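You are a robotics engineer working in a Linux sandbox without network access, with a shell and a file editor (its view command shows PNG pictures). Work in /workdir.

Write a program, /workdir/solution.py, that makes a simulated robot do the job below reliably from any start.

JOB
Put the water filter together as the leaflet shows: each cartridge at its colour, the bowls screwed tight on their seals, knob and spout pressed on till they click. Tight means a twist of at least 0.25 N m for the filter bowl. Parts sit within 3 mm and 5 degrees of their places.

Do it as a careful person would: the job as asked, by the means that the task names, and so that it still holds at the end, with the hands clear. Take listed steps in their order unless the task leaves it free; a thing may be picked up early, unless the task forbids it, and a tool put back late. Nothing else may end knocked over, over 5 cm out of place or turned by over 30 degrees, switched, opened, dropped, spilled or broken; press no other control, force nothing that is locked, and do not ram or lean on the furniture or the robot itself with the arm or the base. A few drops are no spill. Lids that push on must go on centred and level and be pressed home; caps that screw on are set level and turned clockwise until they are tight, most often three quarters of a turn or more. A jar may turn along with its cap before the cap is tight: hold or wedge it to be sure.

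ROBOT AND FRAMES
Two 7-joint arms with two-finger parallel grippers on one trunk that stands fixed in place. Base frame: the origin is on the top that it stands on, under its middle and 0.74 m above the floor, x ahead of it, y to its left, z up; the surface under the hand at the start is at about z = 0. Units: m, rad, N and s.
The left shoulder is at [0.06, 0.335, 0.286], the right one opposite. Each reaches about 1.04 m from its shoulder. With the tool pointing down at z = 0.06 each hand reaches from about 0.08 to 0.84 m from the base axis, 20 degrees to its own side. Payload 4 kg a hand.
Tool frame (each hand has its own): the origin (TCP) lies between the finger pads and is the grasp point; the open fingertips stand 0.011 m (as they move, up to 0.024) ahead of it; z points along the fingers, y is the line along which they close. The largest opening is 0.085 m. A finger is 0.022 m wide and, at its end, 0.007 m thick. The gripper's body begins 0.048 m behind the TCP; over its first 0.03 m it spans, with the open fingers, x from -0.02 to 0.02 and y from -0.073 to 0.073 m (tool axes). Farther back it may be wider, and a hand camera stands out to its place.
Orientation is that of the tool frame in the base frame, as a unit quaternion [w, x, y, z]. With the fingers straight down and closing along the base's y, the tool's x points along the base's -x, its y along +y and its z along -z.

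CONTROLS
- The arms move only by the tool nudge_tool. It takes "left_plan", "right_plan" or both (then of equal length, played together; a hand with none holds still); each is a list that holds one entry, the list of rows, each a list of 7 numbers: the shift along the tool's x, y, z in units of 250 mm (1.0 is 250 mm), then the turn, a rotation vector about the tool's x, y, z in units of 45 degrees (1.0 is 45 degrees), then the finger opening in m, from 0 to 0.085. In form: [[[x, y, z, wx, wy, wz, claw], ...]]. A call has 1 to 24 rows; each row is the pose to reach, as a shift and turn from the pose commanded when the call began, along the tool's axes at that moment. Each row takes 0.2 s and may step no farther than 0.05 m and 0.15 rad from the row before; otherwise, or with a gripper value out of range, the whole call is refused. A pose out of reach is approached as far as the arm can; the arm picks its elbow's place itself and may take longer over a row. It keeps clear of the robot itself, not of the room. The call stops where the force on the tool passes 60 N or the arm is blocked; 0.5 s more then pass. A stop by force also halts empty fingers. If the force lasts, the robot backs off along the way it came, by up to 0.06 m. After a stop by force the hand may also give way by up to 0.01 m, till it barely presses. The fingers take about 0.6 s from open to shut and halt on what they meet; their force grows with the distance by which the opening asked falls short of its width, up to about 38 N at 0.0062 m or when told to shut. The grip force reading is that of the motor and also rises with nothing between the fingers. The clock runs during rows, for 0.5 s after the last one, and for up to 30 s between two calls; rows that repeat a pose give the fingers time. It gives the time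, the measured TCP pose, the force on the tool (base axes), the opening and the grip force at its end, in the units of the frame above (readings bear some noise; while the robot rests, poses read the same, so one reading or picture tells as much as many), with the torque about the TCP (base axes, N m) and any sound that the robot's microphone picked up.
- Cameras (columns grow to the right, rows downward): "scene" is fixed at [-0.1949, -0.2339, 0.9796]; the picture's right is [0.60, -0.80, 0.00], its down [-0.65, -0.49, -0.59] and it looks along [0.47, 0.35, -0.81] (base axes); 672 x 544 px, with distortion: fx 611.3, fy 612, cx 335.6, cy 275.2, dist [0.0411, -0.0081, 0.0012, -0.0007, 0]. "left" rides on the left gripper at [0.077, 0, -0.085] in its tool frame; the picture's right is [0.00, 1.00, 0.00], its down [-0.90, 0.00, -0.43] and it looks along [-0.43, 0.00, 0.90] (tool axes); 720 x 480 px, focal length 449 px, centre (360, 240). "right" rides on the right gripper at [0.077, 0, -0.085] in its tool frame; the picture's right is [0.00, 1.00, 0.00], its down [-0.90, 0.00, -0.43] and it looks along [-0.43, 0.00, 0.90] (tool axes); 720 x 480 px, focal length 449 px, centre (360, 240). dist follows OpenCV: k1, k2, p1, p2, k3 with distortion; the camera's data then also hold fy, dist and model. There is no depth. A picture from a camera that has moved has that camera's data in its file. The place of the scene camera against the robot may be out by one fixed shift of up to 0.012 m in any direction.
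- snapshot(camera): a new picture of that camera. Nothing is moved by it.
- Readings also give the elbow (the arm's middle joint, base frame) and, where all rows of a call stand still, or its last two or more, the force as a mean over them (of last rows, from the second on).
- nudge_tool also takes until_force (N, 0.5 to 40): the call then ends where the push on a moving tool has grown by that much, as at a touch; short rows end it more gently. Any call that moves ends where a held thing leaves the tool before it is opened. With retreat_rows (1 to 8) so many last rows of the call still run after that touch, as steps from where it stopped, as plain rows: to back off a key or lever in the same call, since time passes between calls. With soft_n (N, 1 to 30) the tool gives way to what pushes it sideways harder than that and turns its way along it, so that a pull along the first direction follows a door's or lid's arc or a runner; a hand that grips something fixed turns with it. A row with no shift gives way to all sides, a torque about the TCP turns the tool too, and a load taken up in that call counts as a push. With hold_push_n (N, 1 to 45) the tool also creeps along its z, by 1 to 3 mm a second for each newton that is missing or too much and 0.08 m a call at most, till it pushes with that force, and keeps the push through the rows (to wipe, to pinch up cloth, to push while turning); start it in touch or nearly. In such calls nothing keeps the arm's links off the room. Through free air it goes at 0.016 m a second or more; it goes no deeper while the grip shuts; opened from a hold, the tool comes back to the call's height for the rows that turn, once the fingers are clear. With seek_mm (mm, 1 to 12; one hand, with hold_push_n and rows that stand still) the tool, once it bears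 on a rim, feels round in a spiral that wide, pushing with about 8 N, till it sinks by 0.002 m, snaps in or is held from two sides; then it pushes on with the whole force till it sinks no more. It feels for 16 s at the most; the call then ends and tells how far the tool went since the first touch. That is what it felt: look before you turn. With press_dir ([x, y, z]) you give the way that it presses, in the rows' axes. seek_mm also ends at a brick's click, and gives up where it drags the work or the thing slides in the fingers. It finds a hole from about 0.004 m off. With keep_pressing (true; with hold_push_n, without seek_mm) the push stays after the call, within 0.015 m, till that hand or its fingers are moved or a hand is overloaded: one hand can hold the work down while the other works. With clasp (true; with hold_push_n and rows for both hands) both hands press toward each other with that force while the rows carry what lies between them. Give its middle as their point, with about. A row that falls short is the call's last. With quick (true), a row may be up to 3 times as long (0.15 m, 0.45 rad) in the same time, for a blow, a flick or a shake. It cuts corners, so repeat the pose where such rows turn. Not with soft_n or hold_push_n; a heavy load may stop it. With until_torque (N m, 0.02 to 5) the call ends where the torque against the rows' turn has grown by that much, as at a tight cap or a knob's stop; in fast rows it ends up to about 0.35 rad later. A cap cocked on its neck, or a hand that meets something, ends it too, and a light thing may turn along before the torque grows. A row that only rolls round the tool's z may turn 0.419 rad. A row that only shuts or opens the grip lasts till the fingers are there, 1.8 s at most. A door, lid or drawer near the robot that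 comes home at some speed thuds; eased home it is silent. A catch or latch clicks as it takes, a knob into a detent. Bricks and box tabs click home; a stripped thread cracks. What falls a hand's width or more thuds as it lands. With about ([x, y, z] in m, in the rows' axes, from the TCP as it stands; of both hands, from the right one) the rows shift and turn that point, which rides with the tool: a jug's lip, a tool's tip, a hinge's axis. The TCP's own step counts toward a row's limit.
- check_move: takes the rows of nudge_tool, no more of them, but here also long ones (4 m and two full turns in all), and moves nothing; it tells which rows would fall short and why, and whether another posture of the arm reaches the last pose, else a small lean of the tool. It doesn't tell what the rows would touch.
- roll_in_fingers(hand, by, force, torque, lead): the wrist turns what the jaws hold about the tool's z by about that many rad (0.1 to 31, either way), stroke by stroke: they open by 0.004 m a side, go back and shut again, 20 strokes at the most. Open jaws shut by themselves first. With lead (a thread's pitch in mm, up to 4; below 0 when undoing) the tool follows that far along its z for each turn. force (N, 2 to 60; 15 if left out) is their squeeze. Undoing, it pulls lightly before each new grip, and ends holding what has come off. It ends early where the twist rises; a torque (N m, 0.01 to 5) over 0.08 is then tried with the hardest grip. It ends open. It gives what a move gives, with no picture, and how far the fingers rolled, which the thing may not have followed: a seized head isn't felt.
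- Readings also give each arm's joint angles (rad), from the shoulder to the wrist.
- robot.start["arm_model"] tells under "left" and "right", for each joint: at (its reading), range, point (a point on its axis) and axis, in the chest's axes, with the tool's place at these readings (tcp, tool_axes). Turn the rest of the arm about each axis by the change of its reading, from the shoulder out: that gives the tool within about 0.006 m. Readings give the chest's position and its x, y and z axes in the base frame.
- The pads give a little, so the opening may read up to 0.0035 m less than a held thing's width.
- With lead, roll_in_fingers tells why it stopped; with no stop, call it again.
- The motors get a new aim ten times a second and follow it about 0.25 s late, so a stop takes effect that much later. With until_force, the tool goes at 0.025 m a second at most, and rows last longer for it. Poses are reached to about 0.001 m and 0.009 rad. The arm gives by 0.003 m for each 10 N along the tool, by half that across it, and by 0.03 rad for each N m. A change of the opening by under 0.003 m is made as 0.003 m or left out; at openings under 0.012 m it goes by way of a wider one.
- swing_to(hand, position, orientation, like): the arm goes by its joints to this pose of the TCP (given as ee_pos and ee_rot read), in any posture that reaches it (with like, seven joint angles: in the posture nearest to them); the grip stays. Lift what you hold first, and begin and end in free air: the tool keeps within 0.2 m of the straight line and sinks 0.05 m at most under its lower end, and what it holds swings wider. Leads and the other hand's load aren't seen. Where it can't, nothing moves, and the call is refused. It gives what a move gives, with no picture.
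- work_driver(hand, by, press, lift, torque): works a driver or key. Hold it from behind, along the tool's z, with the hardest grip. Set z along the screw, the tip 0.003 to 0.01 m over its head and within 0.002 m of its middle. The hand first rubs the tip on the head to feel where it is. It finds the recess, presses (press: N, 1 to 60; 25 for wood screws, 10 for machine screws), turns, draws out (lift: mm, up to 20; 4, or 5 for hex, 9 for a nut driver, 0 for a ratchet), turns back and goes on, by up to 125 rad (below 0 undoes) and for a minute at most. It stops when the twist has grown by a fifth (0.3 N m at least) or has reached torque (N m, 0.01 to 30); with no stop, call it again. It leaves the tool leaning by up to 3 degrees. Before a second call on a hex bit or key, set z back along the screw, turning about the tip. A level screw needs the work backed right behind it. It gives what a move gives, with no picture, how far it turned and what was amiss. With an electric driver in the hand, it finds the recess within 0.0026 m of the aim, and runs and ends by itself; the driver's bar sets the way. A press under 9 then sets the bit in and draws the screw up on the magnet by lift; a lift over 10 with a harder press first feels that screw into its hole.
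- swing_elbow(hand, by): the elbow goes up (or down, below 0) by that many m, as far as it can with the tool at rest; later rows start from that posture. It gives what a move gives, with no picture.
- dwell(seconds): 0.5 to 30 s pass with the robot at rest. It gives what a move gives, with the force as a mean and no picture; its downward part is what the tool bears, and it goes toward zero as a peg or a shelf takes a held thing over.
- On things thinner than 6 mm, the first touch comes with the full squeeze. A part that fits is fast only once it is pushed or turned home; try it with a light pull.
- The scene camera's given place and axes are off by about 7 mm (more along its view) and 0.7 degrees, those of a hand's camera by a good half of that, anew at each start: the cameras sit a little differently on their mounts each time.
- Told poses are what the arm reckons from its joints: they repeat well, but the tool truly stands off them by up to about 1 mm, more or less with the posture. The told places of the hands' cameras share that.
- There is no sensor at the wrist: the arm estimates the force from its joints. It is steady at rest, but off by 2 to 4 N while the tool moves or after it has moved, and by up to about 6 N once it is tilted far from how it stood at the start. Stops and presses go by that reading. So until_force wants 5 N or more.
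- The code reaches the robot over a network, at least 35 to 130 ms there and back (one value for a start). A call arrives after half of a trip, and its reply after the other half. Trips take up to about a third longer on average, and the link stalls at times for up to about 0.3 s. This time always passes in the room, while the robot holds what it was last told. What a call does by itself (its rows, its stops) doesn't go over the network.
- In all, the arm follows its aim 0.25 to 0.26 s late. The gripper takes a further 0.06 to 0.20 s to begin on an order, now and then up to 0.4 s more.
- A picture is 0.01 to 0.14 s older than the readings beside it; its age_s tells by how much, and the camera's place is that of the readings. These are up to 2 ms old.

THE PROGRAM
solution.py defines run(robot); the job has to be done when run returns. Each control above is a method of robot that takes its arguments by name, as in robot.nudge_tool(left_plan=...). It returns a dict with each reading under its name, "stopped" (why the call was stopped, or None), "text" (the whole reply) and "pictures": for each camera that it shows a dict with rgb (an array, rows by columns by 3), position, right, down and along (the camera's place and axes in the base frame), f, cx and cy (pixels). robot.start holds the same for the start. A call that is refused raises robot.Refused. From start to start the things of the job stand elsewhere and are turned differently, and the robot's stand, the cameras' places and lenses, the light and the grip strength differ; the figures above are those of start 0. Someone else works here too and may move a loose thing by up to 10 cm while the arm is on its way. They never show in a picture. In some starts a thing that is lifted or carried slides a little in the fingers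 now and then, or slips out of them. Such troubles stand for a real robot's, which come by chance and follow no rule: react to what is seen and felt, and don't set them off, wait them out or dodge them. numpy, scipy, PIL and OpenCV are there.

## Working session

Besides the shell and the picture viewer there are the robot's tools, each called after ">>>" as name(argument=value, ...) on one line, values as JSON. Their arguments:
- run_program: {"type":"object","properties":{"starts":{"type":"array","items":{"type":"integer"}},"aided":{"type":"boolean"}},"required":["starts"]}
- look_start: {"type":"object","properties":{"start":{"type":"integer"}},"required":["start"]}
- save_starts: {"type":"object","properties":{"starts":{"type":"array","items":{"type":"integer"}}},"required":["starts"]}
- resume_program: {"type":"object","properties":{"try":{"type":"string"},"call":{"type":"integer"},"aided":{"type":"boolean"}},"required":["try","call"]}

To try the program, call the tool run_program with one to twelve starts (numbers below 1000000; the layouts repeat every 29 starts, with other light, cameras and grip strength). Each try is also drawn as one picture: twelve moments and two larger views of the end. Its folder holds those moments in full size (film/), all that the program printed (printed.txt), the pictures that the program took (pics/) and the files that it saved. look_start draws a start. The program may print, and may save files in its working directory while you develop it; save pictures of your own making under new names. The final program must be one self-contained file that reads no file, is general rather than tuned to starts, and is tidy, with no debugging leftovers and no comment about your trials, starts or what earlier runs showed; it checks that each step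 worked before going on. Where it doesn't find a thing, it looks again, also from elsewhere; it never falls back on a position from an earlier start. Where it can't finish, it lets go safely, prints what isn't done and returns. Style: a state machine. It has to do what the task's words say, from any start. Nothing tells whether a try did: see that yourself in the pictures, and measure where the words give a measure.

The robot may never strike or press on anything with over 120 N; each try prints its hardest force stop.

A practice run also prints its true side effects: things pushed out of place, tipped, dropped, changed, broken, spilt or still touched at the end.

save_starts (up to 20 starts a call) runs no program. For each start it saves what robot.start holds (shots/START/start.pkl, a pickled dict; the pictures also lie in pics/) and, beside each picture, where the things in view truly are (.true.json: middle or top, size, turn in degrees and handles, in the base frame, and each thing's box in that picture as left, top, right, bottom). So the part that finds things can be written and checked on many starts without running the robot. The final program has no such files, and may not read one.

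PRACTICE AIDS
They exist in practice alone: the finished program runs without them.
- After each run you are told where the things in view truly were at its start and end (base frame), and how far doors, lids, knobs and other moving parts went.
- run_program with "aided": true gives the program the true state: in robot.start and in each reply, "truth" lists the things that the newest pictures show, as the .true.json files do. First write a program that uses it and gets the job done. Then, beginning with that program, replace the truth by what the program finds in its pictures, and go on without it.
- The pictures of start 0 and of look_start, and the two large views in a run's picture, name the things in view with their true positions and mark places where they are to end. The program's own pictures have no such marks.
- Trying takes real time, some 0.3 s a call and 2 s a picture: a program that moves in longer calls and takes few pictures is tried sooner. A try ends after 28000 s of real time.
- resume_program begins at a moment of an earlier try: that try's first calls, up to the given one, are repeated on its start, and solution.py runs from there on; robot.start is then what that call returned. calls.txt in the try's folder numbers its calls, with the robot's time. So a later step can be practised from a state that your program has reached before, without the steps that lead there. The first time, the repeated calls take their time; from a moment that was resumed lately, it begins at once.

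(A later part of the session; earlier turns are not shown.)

```bash
cd /workdir; cat src/55_plans*
```

```text
# ---------------------------------------------------------------- how the parts are handled

def hold(point, tilt, back=0.0, yaw=0.0, cant=0.0):
    """A tool pose in a part's frame: it points at a point, tilted (degrees) about the line along which it closes."""
    axes = lean(math.radians(cant)) @ spin(math.radians(yaw)) @ lean(math.radians(tilt)) @ DOWNWARD
    return pose(point, axes) @ pose([0.0, 0.0, -back])


def axial_holds(*rows):
    """Holds on a part's axis, from rows of height, tilt, setback and cost; the camera goes to either side."""
    return [(hold(height * UP, sign * tilt, back), cost + 0.2 * (sign > 0 and tilt > 20))
            for height, tilt, back, cost in rows for sign in ((1, -1) if tilt % 180 else (1,))]


class Handling:
    """How a kind of part is held and set onto the head.

    The fingers come in at opening and read one of the widths on the part. The part's end first meets the head at
    height entry and comes to rest in the pose seat, or at most slack higher; once it is fast, it stands at height home.
    """

    def __init__(self, holds, opening, widths, entry, seat, home, slack, margin=0.002):
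        self.holds, self.costs = np.array([item[0] for item in holds]), np.array([item[1] for item in holds])
        self.opening, self.widths, self.entry, self.seat, self.home = opening, np.array(widths), entry, seat, home
        self.slack, self.margin = slack, margin


CARTRIDGE_HANDLING = Handling(
    axial_holds((0.09, 0, 0, 0), (0.088, 15, 0, 0.2), (0.085, 30, 0, 0.5), (0.082, 45, 0, 0.9), (0.074, 40, 0.009, 1.3),
                (0.074, 50, 0.009, 1.2), (0.086, 50, 0.009, 1.4), (0.08, 62, 0.009, 1.6), (0.07, 90, 0.008, 2.0)),
    0.05, [0.034], 0.06, pose(DECK * UP), DECK, 0.011)
HANDLING = {
    SEAL: Handling(
        [(hold([SEAL.WALL, 0.0, 0.0025], tilt, 0.022 + 0.0002 * abs(tilt), yaw, cant), abs(tilt) / 8 + abs(cant) / 30)
         for tilt in (0, -12, 12, -24, 24) for yaw in (-90, 90) for cant in (0, -7, 7)],
        0.017, [0.006], 0.06, pose(0.0477 * UP, lean(-0.1)), DECK + 0.0005, 0.005, margin=-0.0005),
    **{kind: CARTRIDGE_HANDLING for kind in CARTRIDGES.values()},
    BOWL: Handling(
        axial_holds((0.089, 0, 0, 0), (0.089, 15, 0, 0.2), (0.087, 30, 0, 0.4), (0.083, 40, 0, 0.7),
                    (0.072, 50, 0, 0.6), (0.085, 50, 0, 0.7), (0.085, 62, 0, 1.1), (0.085, 75, 0, 1.6),
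                    (0.06, 90, 0, 2.0), (0.03, 130, 0, 2.0), (0.018, 180, 0, 2.0), (0.092, 22, 0.006, 2.2),
                    (0.09, 35, 0.012, 2.2), (0.085, 60, 0.012, 2.2), (0.07, 85, 0.012, 2.6)),
        0.072, [0.055], DECK + 0.104, pose(0.0485 * UP), 0.0395, 0.012),
    KNOB: Handling(
        axial_holds((0.0125, 0, 0.0145, 0), (0.0145, 15, 0.0145, 0.4), (0.016, 30, 0.016, 0.8), (0.014, 50, 0.018, 1.5),
                    (0.0125, 90, 0.014, 2.0), (0.011, 130, 0.018, 2.0), (0.0125, 180, 0.0145, 2.0))
        + [(hold([aside, 0.0, 0.0125], 0, 0.0145), 1.5) for aside in (-0.005, 0.005)],
        0.042, [0.027], 0.053, pose(0.043 * UP), 0.042, 0.005, margin=0.0015),
    SPOUT: Handling(
        [(hold([0.008, 0.0, 0.128], tilt, 0.0, yaw), abs(tilt) / 25 + yaw / 120) for tilt in (0, -15, 15, -30, 30)
         for yaw in (0, 180)]
        + [(hold(height * UP, sign * tilt, back, yaw), cost) for sign in (-1, 1) for yaw in (-90, 90)
           for height, tilt, back, cost in ((0.036, 50, 0.0235, 3.0), (0.036, 65, 0.021, 3.3), (0.085, 90, 0.02, 3.5))],
        0.028, [0.008, 0.017], 0.056, pose(0.0368 * UP), 0.0355, 0.009, margin=0.0005),
}
SPINS = pose(axes=spin(np.arange(24) * np.pi / 12))
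APPROACH = np.array([0.0, 0.02, 0.04, 0.06])
HOVER = 0.025
GOOSENECK = pose(axes=spin(-np.pi / 2))


def alike(kind, frame):
    """All the frames that describe a part at this pose equally well."""
    if kind is SPOUT:
        return frame[None]
    if kind is SEAL and slant(frame) > 0.14:
        return frame @ pose(axes=spin(heading(frame[2, :2]) + np.array([-0.2, 0.0, 0.2])))
    frames = [frame, turned_over(kind, frame)] if kind in CARTRIDGES.values() else [frame]
    return np.concatenate([item @ pose(axes=spin(heading(item[2, :2]))) @ SPINS for item in frames])


def backed(tools, distances):
    """Tool poses drawn back along their own z; a list of distances adds an axis."""
    steps = pose(np.multiply.outer(-np.asarray(distances), UP))
    return (tools[..., None, :, :] if np.ndim(distances) else tools) @ steps


class Move:
    """A way to bring a part from one frame to another: the arm, its hold, and how high the part goes over each."""

    def __init__(self, arm, grasp, source, lift, target, drop):
        self.arm, self.grasp, self.source, self.lift, self.target, self.drop = arm, grasp, source, lift, target, drop


def centred(grasp, planned):
    """A measured hold, less what the closing fingers take out: they bring the part midway and square between them."""
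    off = inverse(planned) @ grasp
    return planned @ pose(origin(off) * [1, 0, 1], lean(turn_vector(off[:3, :3])[1]))


def held_balls(kind, grasp):
    balls = kind.balls()
    return np.column_stack([carry(inverse(grasp), balls[:, :3]), balls[:, 3]])


def stations(arm, kind, frames, height, solids, holds=None):
    """The cost and the posture of each hold (rows) on a part at each frame (columns), with room to come and go."""
    handling = HANDLING[kind]
    tools = frames @ (handling.holds if holds is None else holds)[:, None]
    poses = np.concatenate([backed(tools, APPROACH), raised(tools[:, :, None], np.array([0.5, 1.0]) * height)], axis=2)
    shut = arm.hand_gap(tools, [TABLE], handling.widths[0], NO_LOAD) > handling.margin
    cost, postures = np.full(shut.shape, np.inf), np.zeros(shut.shape + (7,))
    cost[shut], postures[shut] = arm.strain(poses[shut], solids, handling.opening, margin=handling.margin)
    return cost, postures


def moves(arms, kind, frame, targets, drop, solids, dearest=np.inf):
    """Yields the moves that bring a part from its frame to one of the targets, the easiest first."""
    handling, sources, lift, options = HANDLING[kind], alike(kind, frame), 0.05, []
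    for arm in arms:
        picks, pick_postures = stations(arm, kind, sources, lift, solids)
        usable = np.flatnonzero(np.isfinite(picks).any(axis=1) & (handling.costs < dearest))
        if not len(usable):
            continue
        sets, set_postures = stations(arm, kind, targets, drop, solids, handling.holds[usable])
        for row, h in enumerate(usable):
            way = np.abs(pick_postures[h][:, None] - set_postures[row]) @ [2, 1, 1, 1, 1, 1, 0.7]
            cost = handling.costs[h] + picks[h][:, None] + sets[row] + 0.12 * way + 0.4 * arm.parked
            for i, j in zip(*np.unravel_index(np.argsort(cost, axis=None)[:2], cost.shape)):
                if np.isfinite(cost[i, j]):
                    options.append((cost[i, j], Move(arm, handling.holds[h], sources[i], lift, targets[j], drop)))
    for _, move in sorted(options, key=lambda option: option[0]):
        yield move


def prying(seal, board):
    """Tool paths that grip a seal across its boss and rock it up and sideways until one side stands free."""
    stages = [(0.0, 0, 0.0), (0.001, 6, 0.0013), (0.002, 12, 0.0022), (0.005, 15, 0.0022), (0.008, 18, 0.0022),
              (0.011, 20, 0.0015)]
    rocking = np.array([pose([shift, 0.0, rise], lean(math.radians(angle))) for shift, angle, rise in stages])
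    choices = list(itertools.product((-1, 1), np.arange(-6, 6) * np.pi / 12, (-90, 90), (0, -12, 12, -24, 24)))
    paths = [pose(carry(seal, SEAL.middle), board[:3, :3] @ spin(side * np.pi / 2 + skew))
             @ rocking @ hold(np.zeros(3), tilt, 0.0155, yaw) for side, skew, yaw, tilt in choices]
    return np.array(paths), np.array([1.5 * abs(skew) + abs(tilt) / 10 for _, skew, _, tilt in choices])


def drawing(spout, height):
    """Frames through which the spout leaves its holder.

    It is set upright and then leans as the light board would if it came along, so that the stem can't wedge.
    """
    upright = pose(carry(spout, 0.01 * UP) - 0.01 * UP, spin(heading(axis(spout, 0))))
    rises = np.linspace(0.0, height, 7)
    return upright @ pose(np.outer(rises, UP), lean(-rises / norm(HOLDER - BOARD_END)))


def camera_over(eye, target):
    """The tool's pose for a picture from eye toward target, with the robot's forward direction up in it."""
    sight = unit(np.subtract(target, eye))
    right = unit(np.cross(sight, [1.0, 0.0, 0.0]))
    return pose(eye, np.column_stack([right, np.cross(sight, right), sight])) @ inverse(CAMERA_MOUNT)


def viewpoints(target, distance):
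    """Camera poses that show a point a little above the picture's middle, with their slants and distances."""
    slants, bearings, rolls, spans = (grid.ravel() for grid in np.meshgrid(
        [0.1, 0.35, 0.6, 0.85], np.arange(10) * np.pi / 5, np.arange(8) * np.pi / 4, [distance, 1.35 * distance]))
    sights = spin(bearings) @ lean(slants) @ DOWNWARD @ spin(rolls)
    return pose(target - spans[:, None] * sights[..., 2], sights @ turn([-0.15, 0.0, 0.0])), slants, spans
```

```bash
cd /workdir; cat src/60_job.py | sed -n 1,330p
```

```text
# ---------------------------------------------------------------- the job

SURVEY = [((0.38, 0.28, 0.62), (0.32, 0.34, 0.0)), ((0.36, 0.08, 0.58), (0.3, 0.0, 0.0)),
          ((0.5, 0.2, 0.62), (0.62, 0.12, 0.0)), ((0.45, 0.27, 0.6), (0.6, 0.45, 0.0))]
RESTS = [(1.4, 0.48), (0.7, 0.52), (0.0, 0.5), (-0.1, 0.5), (-0.2, 0.5), (-0.35, 0.52)]
FAR_LOOKS = [(0.04, 0.36, 0.1), (0.06, 0.36, 0.35)]
NEAR_LOOKS = [(0.15, 0.15, 0.35), (0.15, 0.15, 0.35), (0.0, 0.17, 0.35), (-0.05, 0.17, 0.6)]
TIGHT = 0.55
MOST_TRIES = 12


class Step:
    """One line of the leaflet: a kind of part and its place on the head."""

    def __init__(self, name, kind, place):
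        self.name, self.kind, self.place = name, kind, place
        self.part, self.done, self.tries, self.clicks = None, False, 0, 0


class Job:
    """A state machine: each state is a method that returns the next one. A setback leads to recover."""

    def __init__(self, robot):
        self.rig = Rig(robot)
        self.arms = list(self.rig.arms.values())
        self.scene = Scene(self.rig)
        self.views, self.head_views, self.heads, self.steps, self.unseen = [], {}, {}, [], None
        self.rough = list(self.arms)
        self.step = self.move = None
        self.setbacks = 0

    def run(self):
        state = self.survey
        while state:
            try:
                state = state()
            except Setback as setback:
                print(f"Setback in {state.__name__}: {setback}.")
                self.setbacks += 1
                if self.step:
                    self.step.part.troubles += 1
                if isinstance(setback, Slip):
                    self.dropped()
                state = self.recover if self.setbacks < 60 else self.finish

    def dropped(self):
        """A part that has slipped out over its place may have fallen into it; any other is lost."""
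        part, move = self.step.part, self.move
        held = move.arm.tool @ inverse(move.grasp)
        self.scene.lose(part, carry(held, part.kind.middle) * [1, 1, 0])
        if self.on_head(held) and self.on_head(move.target) and part.kind is not SPOUT:
            part.frame, part.seated = move.target, True

    # ------------------------------------------------------------ getting about

    def park(self, arm):
        """Puts an arm up and out of the other's way."""
        solids, outward = self.scene.solids(), np.sign(arm.chain.shoulder[1])
        for bearing, height in RESTS:
            foot = pose(arm.chain.shoulder * [1, 1, 0], spin(outward * bearing))
            rest = foot @ pose([0.32, 0.0, height], spin(np.pi) @ DOWNWARD)
            if not arm.parked and arm.hand_gap(rest, solids) > 0.02:
                arm.parked = arm.travel(rest, solids)
        if not arm.parked:
            raise Setback(f"the {arm.name} arm finds no way to a resting place")

    def go(self, arm, goal, without=None):
        self.park(arm.other)
        if not arm.travel(goal, self.scene.solids(without)):
            raise Setback(f"the {arm.name} hand has no clear way")

    def look(self, arms, target, distance, slant_wanted, earlier=(), variety=0.0):
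        """A picture of a point by the first arm that can take one, from another side than the earlier ones.

        What the other hand holds is seen from its side, along the line on which the fingers close.
        """
        solids, holders = self.scene.solids(), [arm for arm in self.arms if len(arm.load)]
        cameras, slants, spans = viewpoints(target, distance)
        wish = 2 * np.abs(slants - slant_wanted) + 2 * (spans / distance - 1)
        sights = unit(origin(cameras) - target)
        if earlier:
            aside = [np.arccos(np.clip(sights @ unit(origin(view.camera) - target), -1, 1)) for view in earlier]
            turned = [apart(cameras, view.camera)[1] for view in earlier]
            wish += 4 * ramp(np.min(aside, axis=0), 0.5, 0.0) + variety * ramp(np.min(turned, axis=0), 1.2, 0.0)
        for holder in holders:
            solids = solids + holder.chain.solids(holder.joints)
            wish += 5 * (1 - np.abs(sights @ axis(holder.tool, 1)))
        hiding = [solid for solid in solids + MAST if solid.distance(target) > 0.012 and solid.bound < 0.5]
        lines = target + sights[:, None] * np.linspace(0.04, distance, 8)[:, None]
        wish += 4 * ramp(clearance(lines, 0.0, hiding), 0.03, 0.0)
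        tools = cameras @ inverse(CAMERA_MOUNT)
        for arm in arms:
            strain, postures = arm.strain(tools[:, None], solids, FULL_OPENING, margin=0.02 + 0.02 * len(holders))
            cost = wish + strain + 0.2 * np.abs(postures - arm.joints).sum(axis=1)
            for i in np.argsort(cost)[:min(6, np.isfinite(cost).sum())]:
                if not holders:
                    self.park(arm.other)
                arm.opening = FULL_OPENING
                if arm.travel(tools[i], solids):
                    return arm.snapshot()
        raise Setback("no camera can be brought to see the place")

    def handiest(self, *points):
        """The arms, the one that reaches the points more easily first."""
        def cost(arm):
            stretch = max(abs(norm((point - arm.chain.shoulder)[:2]) - 0.36) for point in points)
            return stretch + 0.06 * arm.parked + 0.3 * self.rig.whim * self.rig.chance.random()

        return sorted(self.arms, key=cost)

    def withdraw(self, arm, height):
        """Lifts a hand straight up, or else back along its fingers."""
        if arm.tool[2, 3] < height:
            solids, rise = self.scene.solids(self.step and self.step.part), height - arm.tool[2, 3]
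            for goal in (raised(arm.tool, rise), backed(arm.tool, min(rise, 0.08))):
                path = between(arm.tool, goal, np.linspace(0.0, 1.0, 6))
                gaps = arm.hand_gap(path, solids)
                if gaps.min() > min(gaps[0], 0.004) - 0.002 and arm.passable(path):
                    arm.slide(goal)
                    return

    def spot(self, arm, height=0.0):
        """The present step's place on the head, as this arm measures it."""
        return self.heads[arm] @ pose(self.step.place + height * UP)

    # ------------------------------------------------------------ states that take stock

    def survey(self):
        """Pictures from high up, until they show the head and the leaflet."""
        scene, arms = self.scene, sorted(self.arms, key=lambda arm: -abs(arm.tool[1, 3]))
        scene.head = scene.leaflet = None
        for number, stop in enumerate(SURVEY):
            for arm in arms:
                side = [1, np.sign(arm.chain.shoulder[1]), 1]
                if number:
                    arm.other.travel(camera_over(*(np.array(SURVEY[0]) * side * [1, -1, 1])), scene.solids())
                if arm.travel(camera_over(*(np.array(stop) * side)), scene.solids()):
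                    self.views.append(arm.snapshot())
                if number and (head := find_head(self.views)) is not None:
                    scene.head, scene.leaflet = head, find_leaflet(self.views, head)
                    if scene.leaflet is not None:
                        return self.take_stock
        raise Setback("the head and the leaflet were not both found")

    def calibrate(self, arm, stops):
        """A hand looks at the head from several sides, which tells where the head is and how the camera sits."""
        views = self.head_views.setdefault(arm, [])
        for x, distance, tilt in stops:
            try:
                views.append(self.look([arm], carry(self.scene.head, [x, 0.0, 0.05]), distance, tilt, views, 3.0))
            except Setback as setback:
                print(f"The {arm.name} hand leaves out a look at the head: {setback}.")
        if len(views) < 2:
            raise Setback(f"the {arm.name} camera can't be brought to see the head")
        head = self.heads.get(arm, fit(views[:1], HEAD_STAGES, self.scene.head, FLAT_PLAY)[0])
        for _ in range(2):
            head, share = fit(views, HEAD_STAGES, pose(origin(head) * [1, 1, 0], head[:3, :3]),
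                              [0.01, 0.01, 0.0002, 0.0, 0.0, 0.03], calibrate=True)
        if share < 0.65:
            views.clear()
            raise Setback(f"the {arm.name} camera's pictures of the head don't agree")
        self.heads[arm] = self.scene.head = head
        return views

    def take_stock(self):
        """Reads the necks' colours, lists the steps, and notes the parts that the pictures so far show."""
        for arm in self.handiest(origin(self.scene.head)):
            self.views += self.calibrate(arm, FAR_LOOKS)
        colours = neck_colours(self.views, self.scene.head)
        if colours is None:
            raise Setback("the necks' colours can't be told")
        necks = sorted(colours, key=lambda colour: -norm(carry(self.scene.head, colours[colour])))
        self.steps = [Step(f"{kind.name} at the {colour} neck", kind, colours[colour])
                      for kinds in ([SEAL] * 3, [CARTRIDGES[colour] for colour in necks], [BOWL] * 3)
                      for kind, colour in zip(kinds, necks)]
        self.steps += [Step("knob", KNOB, STEM), Step("spout", SPOUT, SOCKET)]
        self.scene.update(self.views)
        self.unseen = self.scene.cells()
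        for view in self.views:
            self.unseen = self.unseen[~view.shows(self.unseen, 0.06)]
        self.views.clear()
        return self.search

    def search(self):
        """Looks for the lost parts: from two sides where there is a hint of one, else all over the table."""
        scene = self.scene
        last = max(scene.hints, key=lambda hint: hint[0], default=(0.0, None, origin(scene.head)))[2]
        for number, tilt in enumerate((0.15, 0.5, 0.3)):
            if number == 1:
                scene.doubt()
            self.rig.whim = float(number)
            unseen, self.unseen, visited = scene.cells() if self.unseen is None else self.unseen, None, []
            while scene.lost() and len(unseen):
                wanted = [part.kind for part in scene.lost()]
                hints = [(merit, place) for merit, kind, place in scene.hints
                         if kind in wanted and all(norm(place - other) > 0.05 for other in visited)]
                if hints:
                    target, looks = max(hints, key=lambda hint: hint[0])[1], [(0.32, tilt), (0.32, 0.6)]
                    visited.append(target)
                else:
                    company = (norm(unseen[:, None] - unseen) < 0.15).sum(axis=1)
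                    target, looks = unseen[np.argmax(company - 45 * norm(unseen - last))], [(0.4, tilt)]
                unseen, views = unseen[norm(unseen - target) > 0.08], []
                with contextlib.suppress(Setback):
                    for distance, slant_wanted in looks:
                        views.append(self.look(self.handiest(target), target, distance, slant_wanted, views))
                        unseen = unseen[~views[-1].shows(unseen, 0.06)]
                if views:
                    scene.update(views, SURE - 0.05 * number)
        self.rig.whim = 0.0
        return self.finish if scene.lost() else self.choose

    def look_closer(self):
        """Once all that stands on the table is known, a hand can go near the head and measure finely."""
        arm = min(self.rough, key=lambda arm: arm.parked)
        self.calibrate(arm, NEAR_LOOKS).clear()
        self.rough.remove(arm)
        return self.choose

    def choose(self):
        """Takes up the first step that is not done, with the nearest loose part of its kind."""
        if self.scene.lost():
            return self.search
        self.scene.hints.clear()
        if self.rough:
            return self.look_closer
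        step = next((step for step in self.steps if not step.done), None)
        if step is None or step.tries >= MOST_TRIES:
            return self.finish
        self.step, self.rig.whim = step, min(0.5 * max(step.tries - 1, 0), 2.0)
        step.tries += 1
        if step.part and step.part.seated:
            return self.check
        place = carry(self.scene.head, step.place)
        step.part = min((part for part in self.scene.parts if part.kind is step.kind and not part.seated),
                        key=lambda part: norm(part.middle - place) + 0.3 * part.troubles - 0.7 * (part is step.part))
        return self.examine

    def examine(self):
        """Measures the part from two sides, or from more while the pictures leave a doubt."""
        scene, part, kind = self.scene, self.step.part, self.step.kind
        arms, views, place = self.handiest(part.middle, carry(scene.head, self.step.place)), [], part.middle
        for tilt in (0.2, 0.6, 0.7, 0.45):
            views.append(self.look(arms, part.middle, 0.24 + kind.length / 2, tilt, views))
            scene.update(views[-1:])
            if scene.lost() or norm(part.middle - place) > 0.025:
                return self.choose
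            if len(views) > 1:
                if kind in (SEAL, SPOUT):
                    scene.follow_board(views)
                merit, frame, sure = measure(views, kind, part.frame, scene.clutter(part))
                part.frame = scene.borne(frame) if kind is SEAL else frame
                if sure and merit > SURE:
                    break
        if merit < LIKELY:
            scene.lose(part)
            raise Setback(f"the pictures of the {kind.name} don't agree")
        return self.loosen if kind is SEAL and scene.on_boss(part.frame) else self.plan

    # ------------------------------------------------------------ states that move a part

    def approach(self, arm, frame, grasp, opening, deeper=0.0):
        """Brings the open fingers round a part, after a last look at it; returns its frame."""
        part, kind = self.step.part, self.step.kind
        arm.opening = opening
        self.go(arm, backed(frame @ grasp, APPROACH[-1]))
        view, clutter = arm.snapshot(), self.scene.clutter(part)
        if in_sight(view, kind, frame, clutter) > 0.35:
            if (offset := offset_from(view, kind, frame, clutter)) is None:
                raise Setback(f"the {kind.name} is not where it was")
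            frame = part.frame = shifted(frame, offset)
        arm.settle(backed(frame @ grasp, APPROACH[-1] - 0.01))
        if arm.feel(backed(frame @ grasp, -deeper)) > 0.004 + deeper:
            raise Setback(f"the fingers met something on their way to the {kind.name}")
        if self.rig.reading["stopped"]:
            arm.slide(backed(arm.tool, 0.001))
        return frame

    def loosen(self):
        """A seal hugs its boss too closely to be pinched, so it is first rocked half off."""
        part = self.step.part
        flat = pose(origin(part.frame) * [1, 1, 0] + SHOULDER * UP)
        paths, costs = prying(flat, self.scene.board)
        poses = np.concatenate([backed(paths[:, 0], APPROACH[:0:-1]), paths, raised(paths[:, -1:], 0.04)], axis=1)
        solids, options = self.scene.solids(part), []
        for arm in self.arms:
            strain, postures = arm.strain(poses, solids, 0.07)
            cost = costs + strain + 0.1 * np.abs(postures - arm.joints).sum(axis=1) + 0.4 * arm.parked
            options += [(cost[i], arm, paths[i]) for i in np.flatnonzero(np.isfinite(cost))]
        for _, arm, path in sorted(options, key=lambda option: option[0])[:30]:
            grasp = inverse(flat) @ path[0]
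            if (next(self.onto_head(self.scene.borne(path[-1] @ inverse(grasp))), None)
                    and arm.has_way(arm.tool, backed(path[0], APPROACH[-1]), self.scene.solids())):
                break
        else:
            raise Setback("no hand can get at the seal")
        path = self.approach(arm, flat, grasp, 0.07) @ inverse(flat) @ path
        arm.settle(path[0])
        arm.grip(0.063)
        arm.grip(0.055)
        arm.nudge(path[1:])
        arm.grip(0.068)
        arm.slide(raised(arm.tool, 0.04))
        part.frame = path[-1] @ inverse(grasp)
        return self.examine

    def onto_head(self, frame, any_turn=False):
        """The moves that bring the part from a frame to its place; the spout's gooseneck has to end over the knob."""
        step, handling = self.step, HANDLING[self.step.kind]
        turns = GOOSENECK[None] if step.kind is SPOUT and not any_turn else SPINS
        targets = self.scene.head @ pose(step.place) @ turns @ handling.seat
        drop, dearest = handling.entry + HOVER - handling.seat[2, 3], np.inf if any_turn else 3.0
        return moves(self.arms, step.kind, frame, targets, drop, self.scene.solids(step.part), dearest)

    def plan(self):
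        """Finds a move onto the head, or else one to a place from which there is such a move."""
        kind, part, solids = self.step.kind, self.step.part, self.scene.solids(self.step.part)

        def by_the_way():
            if kind is SPOUT:
                yield from itertools.islice(self.onto_head(part.frame, any_turn=True), 6)
            for spot in self.scene.free_spots(part, part.middle, 6):
                for frame in shifted(kind.stagings, spot):
                    ways = moves(self.arms, kind, part.frame, alike(kind, frame), 0.05, solids)
                    ways = list(itertools.islice(ways, 2))
                    if ways and next(self.onto_head(frame), None):
                        yield from ways

        for self.move in itertools.chain(itertools.islice(self.onto_head(part.frame), 12), by_the_way()):
            if self.has_way(self.move, solids):
```

```bash
cd /workdir; cat src/60_job.py | sed -n 331,620p
```

```text
                return self.pick
        raise Setback(f"no hand can bring the {kind.name} to its place")

    def has_way(self, move, solids):
        """Whether the hand would get to the part, and on with it."""
        arm, kind = move.arm, self.step.kind
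        grasp, opening = move.source @ move.grasp, arm.opening
        arm.opening = HANDLING[kind].opening
        able = arm.has_way(arm.tool, backed(grasp, APPROACH[-1]), solids + kind.solids(move.source))
        arm.load = held_balls(kind, move.grasp)
        able = able and arm.has_way(raised(grasp, move.lift), raised(move.target @ move.grasp, move.drop), solids)
        arm.opening, arm.load = opening, NO_LOAD
        return able

    def holds(self, arm):
        return np.abs(arm.width - HANDLING[self.step.kind].widths).min() < 0.0035

    def grips(self, arm):
        """Shuts the fingers; returns whether they have met the part."""
        arm.grip(HANDLING[self.step.kind].widths[0] - 0.009)
        return self.holds(arm)

    def pick(self):
        move, kind = self.move, self.step.kind
        arm, handling = move.arm, HANDLING[kind]
        frame = self.approach(arm, move.source, move.grasp, handling.opening, 0.003 * (kind is SEAL))
        if not self.grips(arm):
            raise Setback(f"the fingers closed to {arm.width:.3f} m, which is not the {kind.name}")
        move.grasp = centred(inverse(frame) @ arm.tool, move.grasp)
        arm.load = held_balls(kind, move.grasp)
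        lifted, self.step.clicks = raised(arm.tool, move.lift), self.rig.clicks
        if kind is SPOUT and self.scene.in_holder(frame):
            self.draw_out(arm, drawing(frame, 0.03) @ move.grasp)
        arm.arrive(arm.slide(lifted, 0.015), lifted)
        return self.bring

    def draw_out(self, arm, path):
        """Takes the spout out of its holder, and sees that the board stays behind."""
        arm.settle(path[0])
        arm.arrive(arm.play(path, 0.004), path[-1])
        if hangs(arm.snapshot(), self.scene.board, 0.03):
            arm.play(path[::-1], 0.004)
            self.let_go(arm)
            raise Setback("the board came up with the spout")

    def bring(self):
        move, kind, arm = self.move, self.step.kind, self.move.arm
        if self.on_head(move.target):
            move.target = self.heads[arm] @ inverse(self.scene.head) @ move.target
        self.go(arm, raised(move.target @ move.grasp, move.drop), self.step.part)
        if not self.holds(arm):
            arm.load = NO_LOAD
            raise Slip(f"the {kind.name} is no longer in the fingers")
        return self.lower

    def on_head(self, frame):
        return norm((origin(frame) - carry(self.scene.head, self.step.place))[:2]) < 0.01

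    def side_view(self, arm, frame):
        """The other hand's picture of what a hand holds, in the holder's measure of the room; None if there is none."""
        with contextlib.suppress(Setback):
            view = self.look([arm.other], carry(frame, 0.04 * UP), 0.27, 0.85)
            view.move(self.heads[arm] @ inverse(self.heads[arm.other]))
            return view
        return None

    def measure_hold(self, arm, picked, from_aside):
        """The hand's pose in the held part's frame, as the pictures show it."""
        kind, held, views = self.step.kind, arm.tool @ inverse(picked), [arm.snapshot()]
        if from_aside and (view := self.side_view(arm, held)):
            views = [view] if kind is SPOUT else views + [view]
        seen = inverse(fit_in_hand(views, arm.tool, kind, held, self.move.source @ picked)) @ arm.tool
        return seen if kind is SEAL else centred(seen, picked)

    def sink(self, arm, goal):
        """Lowers the held part until it bears on something; returns whether that is at the goal's height."""
        kind, deepest = self.step.kind, raised(goal, -0.012)
        height = arm.feel(deepest) - 0.012
        if height > HANDLING[kind].slack and kind in (KNOB, SPOUT) and self.on_head(self.move.target):
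            arm.push(10, seek_mm=4)
            height = arm.tool[2, 3] - goal[2, 3]
        return -0.008 < height < HANDLING[kind].slack

    def lower(self):
        """Measures how the part sits in the fingers, lowers it until it rests, and lets go."""
        move, part, kind, arm = self.move, self.step.part, self.step.kind, self.move.arm
        picked = move.grasp
        for number, aside in enumerate((0.0, 0.0, 0.0025, -0.0025)):
            move.grasp = self.measure_hold(arm, picked, kind is SPOUT or number)
            goal = move.target @ move.grasp
            goal = shifted(goal, aside * unit(np.cross(axis(goal, 1), UP)))
            hover = raised(goal, move.drop + 0.01 - HOVER)
            if arm.hand_gap(np.stack([hover, goal]), self.scene.solids(part), load=NO_LOAD).min() < -0.006:
                raise Setback(f"the {kind.name} has slid too far in the fingers")
            arm.settle(hover)
            if self.sink(arm, goal):
                break
            arm.settle(raised(goal, move.drop))
        else:
            raise Setback(f"the {kind.name} does not go down into its place")
        part.frame, part.seated = move.target, self.on_head(move.target)
        if kind is SPOUT and part.seated:
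            ready = apart(move.target, self.spot(arm) @ GOOSENECK)[1] < 0.05 and move.grasp[2, 3] > 0.11
            part.seated = ready and self.press(arm)
        self.let_go(arm)
        if kind is SEAL and self.grips(arm):
            return self.shed
        return self.check if part.seated else self.choose

    def shed(self):
        """A seal can cling to the inner finger. It is then levered off against the table, more steeply each time."""
        arm, part, grasp = self.move.arm, self.step.part, self.move.grasp
        part.seated = False
        for tip in (0.12, 0.2, 0.3, 0.4):
            arm.load, held = held_balls(SEAL, grasp), arm.tool @ inverse(grasp)
            goal = self.over_table(arm, pose(origin(held), spin(heading(axis(held, 0))) @ lean(-tip)))
            if goal is None:
                raise Setback("the seal clings to a finger")
            arm.settle(raised(goal, 0.003))
            arm.load = NO_LOAD
            arm.grip(HANDLING[SEAL].opening)
            arm.feel(raised(goal, -0.006 - 2 * SEAL.radius * tip))
            self.let_go(arm)
            if not self.grips(arm):
                break
        self.scene.lose(part, origin(goal @ inverse(grasp)))
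        return self.choose

    def over_table(self, arm, held):
        """Brings the held part, tilted as in that frame, over a bare place; returns the tool's pose down there."""
        part, kind, solids = self.step.part, self.step.kind, self.scene.solids(self.step.part)
        spots = self.scene.free_spots(part, origin(held), 8)
        for frame, spot in itertools.product(pose(axes=spin([0.0, 1.2, -1.2])) @ held, spots):
            foot = carry(frame, kind.middle) * [1, 1, 0] + kind.lowest(frame) * UP
            goal = shifted(frame, spot - foot) @ self.move.grasp
            roomy = arm.hand_gap(goal, solids[1:], HANDLING[kind].opening) > 0.008
            if roomy and arm.travel(raised(goal, 0.035), solids):
                return goal
        return None

    def let_go(self, arm):
        arm.load = NO_LOAD
        arm.grip(HANDLING[self.step.kind].opening + 0.005 * (self.step.kind is SEAL))
        arm.slide(backed(arm.tool, APPROACH[-1]), 0.02)

    # ------------------------------------------------------------ states that make a part fast

    def check(self):
        """Sees that the part sits at its place; one that doesn't is loose again, or lost."""
        step, part, kind = self.step, self.step.part, self.step.kind
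        if kind is BOWL:
            return self.screw
        home, views = self.scene.head @ pose(step.place + HANDLING[kind].home * UP) @ GOOSENECK, []
        clutter = self.scene.clutter(part, on_head=True)
        for tilt in (0.3, 0.55):
            arms, distance = self.handiest(origin(home)), 0.21 + kind.length / 2
            views.append(self.look(arms, carry(home, kind.middle), distance, tilt, views))
            home = self.spot(views[-1].arm, HANDLING[kind].home) @ GOOSENECK
            if sits(views[-1], kind, home, clutter):
                part.frame, step.done = home, kind is not KNOB
                return self.snap_on if kind is KNOB else self.choose
        frame, share = max((refit(views, kind, raised(home, rise), 0.007, clutter) for rise in (0.0, 0.01, 0.02)),
                           key=lambda item: item[1])
        self.scene.lose(part, origin(home))
        part.frame = frame if share > 0.5 else None
        raise Setback(f"the {step.name} does not sit right")

    def over_place(self, height, opening):
        """Brings a hand upright over the step's place, to that height of its TCP; returns the arm and its pose."""
        solids, options = self.scene.solids(), []
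        for arm in self.arms:
            tools = self.spot(arm, height) @ SPINS @ pose(axes=DOWNWARD)
            strain, postures = arm.strain(raised(tools[:, None], np.array([0.0, -0.01, 0.03])),
                                          self.scene.solids(self.step.part), opening)
            way = np.abs(postures - arm.joints).sum(axis=1)
            cost = strain + 0.15 * way + 0.2 * np.abs(postures[:, 6]) + 0.6 * arm.parked
            options += [(cost[i], arm, tools[i]) for i in np.flatnonzero(np.isfinite(cost))]
        for _, arm, tool in sorted(options, key=lambda option: option[0])[:8]:
            self.park(arm.other)
            arm.opening = opening
            if arm.travel(raised(tool, 0.03), solids):
                return arm, tool
        raise Setback(f"no hand gets upright over the {self.step.name}")

    def top_at(self, arm, tool, expected):
        """Feels with the shut fingertips for the top of what is at the step's place."""
        level = self.spot(arm)[2, 3] + fingertip(0.0)
        arm.settle(raised(tool, level + expected + 0.016 - tool[2, 3]))
        arm.grip(0.0)
        arm.feel(raised(tool, level + expected - 0.008 - tool[2, 3]))
        return arm.tool[2, 3] - level

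    def screw(self):
        """Turns the bowl down from above until it is tight, and feels that it has gone all the way."""
        step, handling = self.step, HANDLING[BOWL]
        arm, tool = self.over_place(handling.seat[2, 3] + 0.089, handling.opening + 0.006)
        there = arm.feel(tool) < 0.004 and self.grips(arm)
        arm.grip(handling.opening + 0.006)
        if not there:
            self.scene.lose(step.part)
            raise Setback("the bowl is not on its neck")
        tight = False
        for _ in range(4):
            reply = arm.command("roll_in_fingers", hand=arm.name, by=12, force=20, torque=TIGHT, lead=3)
            if tight := "twist" in str(reply["stopped"]):
                break
        arm.opening = handling.opening
        arm.slide(raised(arm.tool, 0.045))
        home = handling.home + BOWL.length
        top = self.top_at(arm, pose(origin(tool), spin(heading(-axis(arm.tool, 0))) @ DOWNWARD), home)
        arm.slide(raised(arm.tool, 0.03))
        if not tight or abs(top - home) > 0.0022:
            print(f"The {step.name} is not tight; its top stands {top - home:.4f} m high.")
            return self.unscrew
        step.part.frame, step.done = self.spot(arm, handling.home), True
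        return self.choose

    def unscrew(self):
        """Undoes a bowl that has not gone home, and sets it level on its thread again."""
        handling = HANDLING[BOWL]
        arm, tool = self.over_place(handling.seat[2, 3] + 0.083, handling.opening + 0.006)
        arm.feel(tool)
        arm.command("roll_in_fingers", hand=arm.name, by=-26, force=30, lead=-3)
        self.grips(arm)
        level = pose([*origin(tool)[:2], arm.tool[2, 3]], spin(heading(-axis(arm.tool, 0))) @ DOWNWARD)
        arm.slide(raised(level, 0.006), 0.004)
        arm.feel(raised(level, -0.012))
        self.let_go(arm)
        return self.choose

    def press(self, arm):
        """Pushes straight down, harder and harder; returns whether the part has clicked home."""
        for force in (12, 18, 24, 30, 37, 45, 45):
            if self.rig.clicks == self.step.clicks:
                arm.push(force)
        if self.rig.clicks == self.step.clicks:
            arm.slide(raised(arm.tool, -0.017), 0.002)
        return self.rig.clicks > self.step.clicks

    def snap_on(self):
        home = HANDLING[KNOB].home + KNOB.length
        arm, tool = self.over_place(home + fingertip(0.0) + 0.012, 0.0)
        if abs(self.top_at(arm, tool, home) - home) > 0.004:
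            self.scene.lose(self.step.part)
            raise Setback("the knob is not on its stem")
        self.step.done = self.press(arm)
        arm.slide(raised(arm.tool, 0.04))
        return self.choose

    # ------------------------------------------------------------ states that end something

    def recover(self):
        """Puts down what is held, gets the hands up, and goes on from what is known."""
        for arm in self.arms:
            if len(arm.load):
                self.put_down(arm)
            elif not arm.parked and self.step:
                arm.grip(max(arm.opening, HANDLING[self.step.kind].opening))
            self.withdraw(arm, 0.2)
        return self.choose if self.steps else self.survey if self.scene.leaflet is None else self.take_stock

    def put_down(self, arm):
        """Sets the held part on a bare place of the table, as it hangs in the hand."""
        part, kind = self.step.part, self.step.kind
        if not part.seated:
            if (goal := self.over_table(arm, arm.tool @ inverse(self.move.grasp))) is not None:
                arm.feel(raised(goal, -0.015))
            self.scene.lose(part, carry(arm.tool @ inverse(self.move.grasp), kind.middle) * [1, 1, 0])
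        self.let_go(arm)

    def finish(self):
        """Gets the hands clear and tells what is left."""
        for arm in self.arms:
            try:
                if len(arm.load):
                    self.put_down(arm)
                self.withdraw(arm, 0.2)
                self.park(arm)
            except Setback as setback:
                print(f"The {arm.name} hand stays where it is: {setback}.")
        undone = [step.name for step in self.steps if not step.done] if self.steps else ["the whole assembly"]
        undone += [f"finding the {part.kind.name}" for part in self.scene.lost() if self.steps]
        print("Not done: " + ", ".join(undone) + "." if undone else "The water filter is put together.")


def run(robot):
    Job(robot).run()
```

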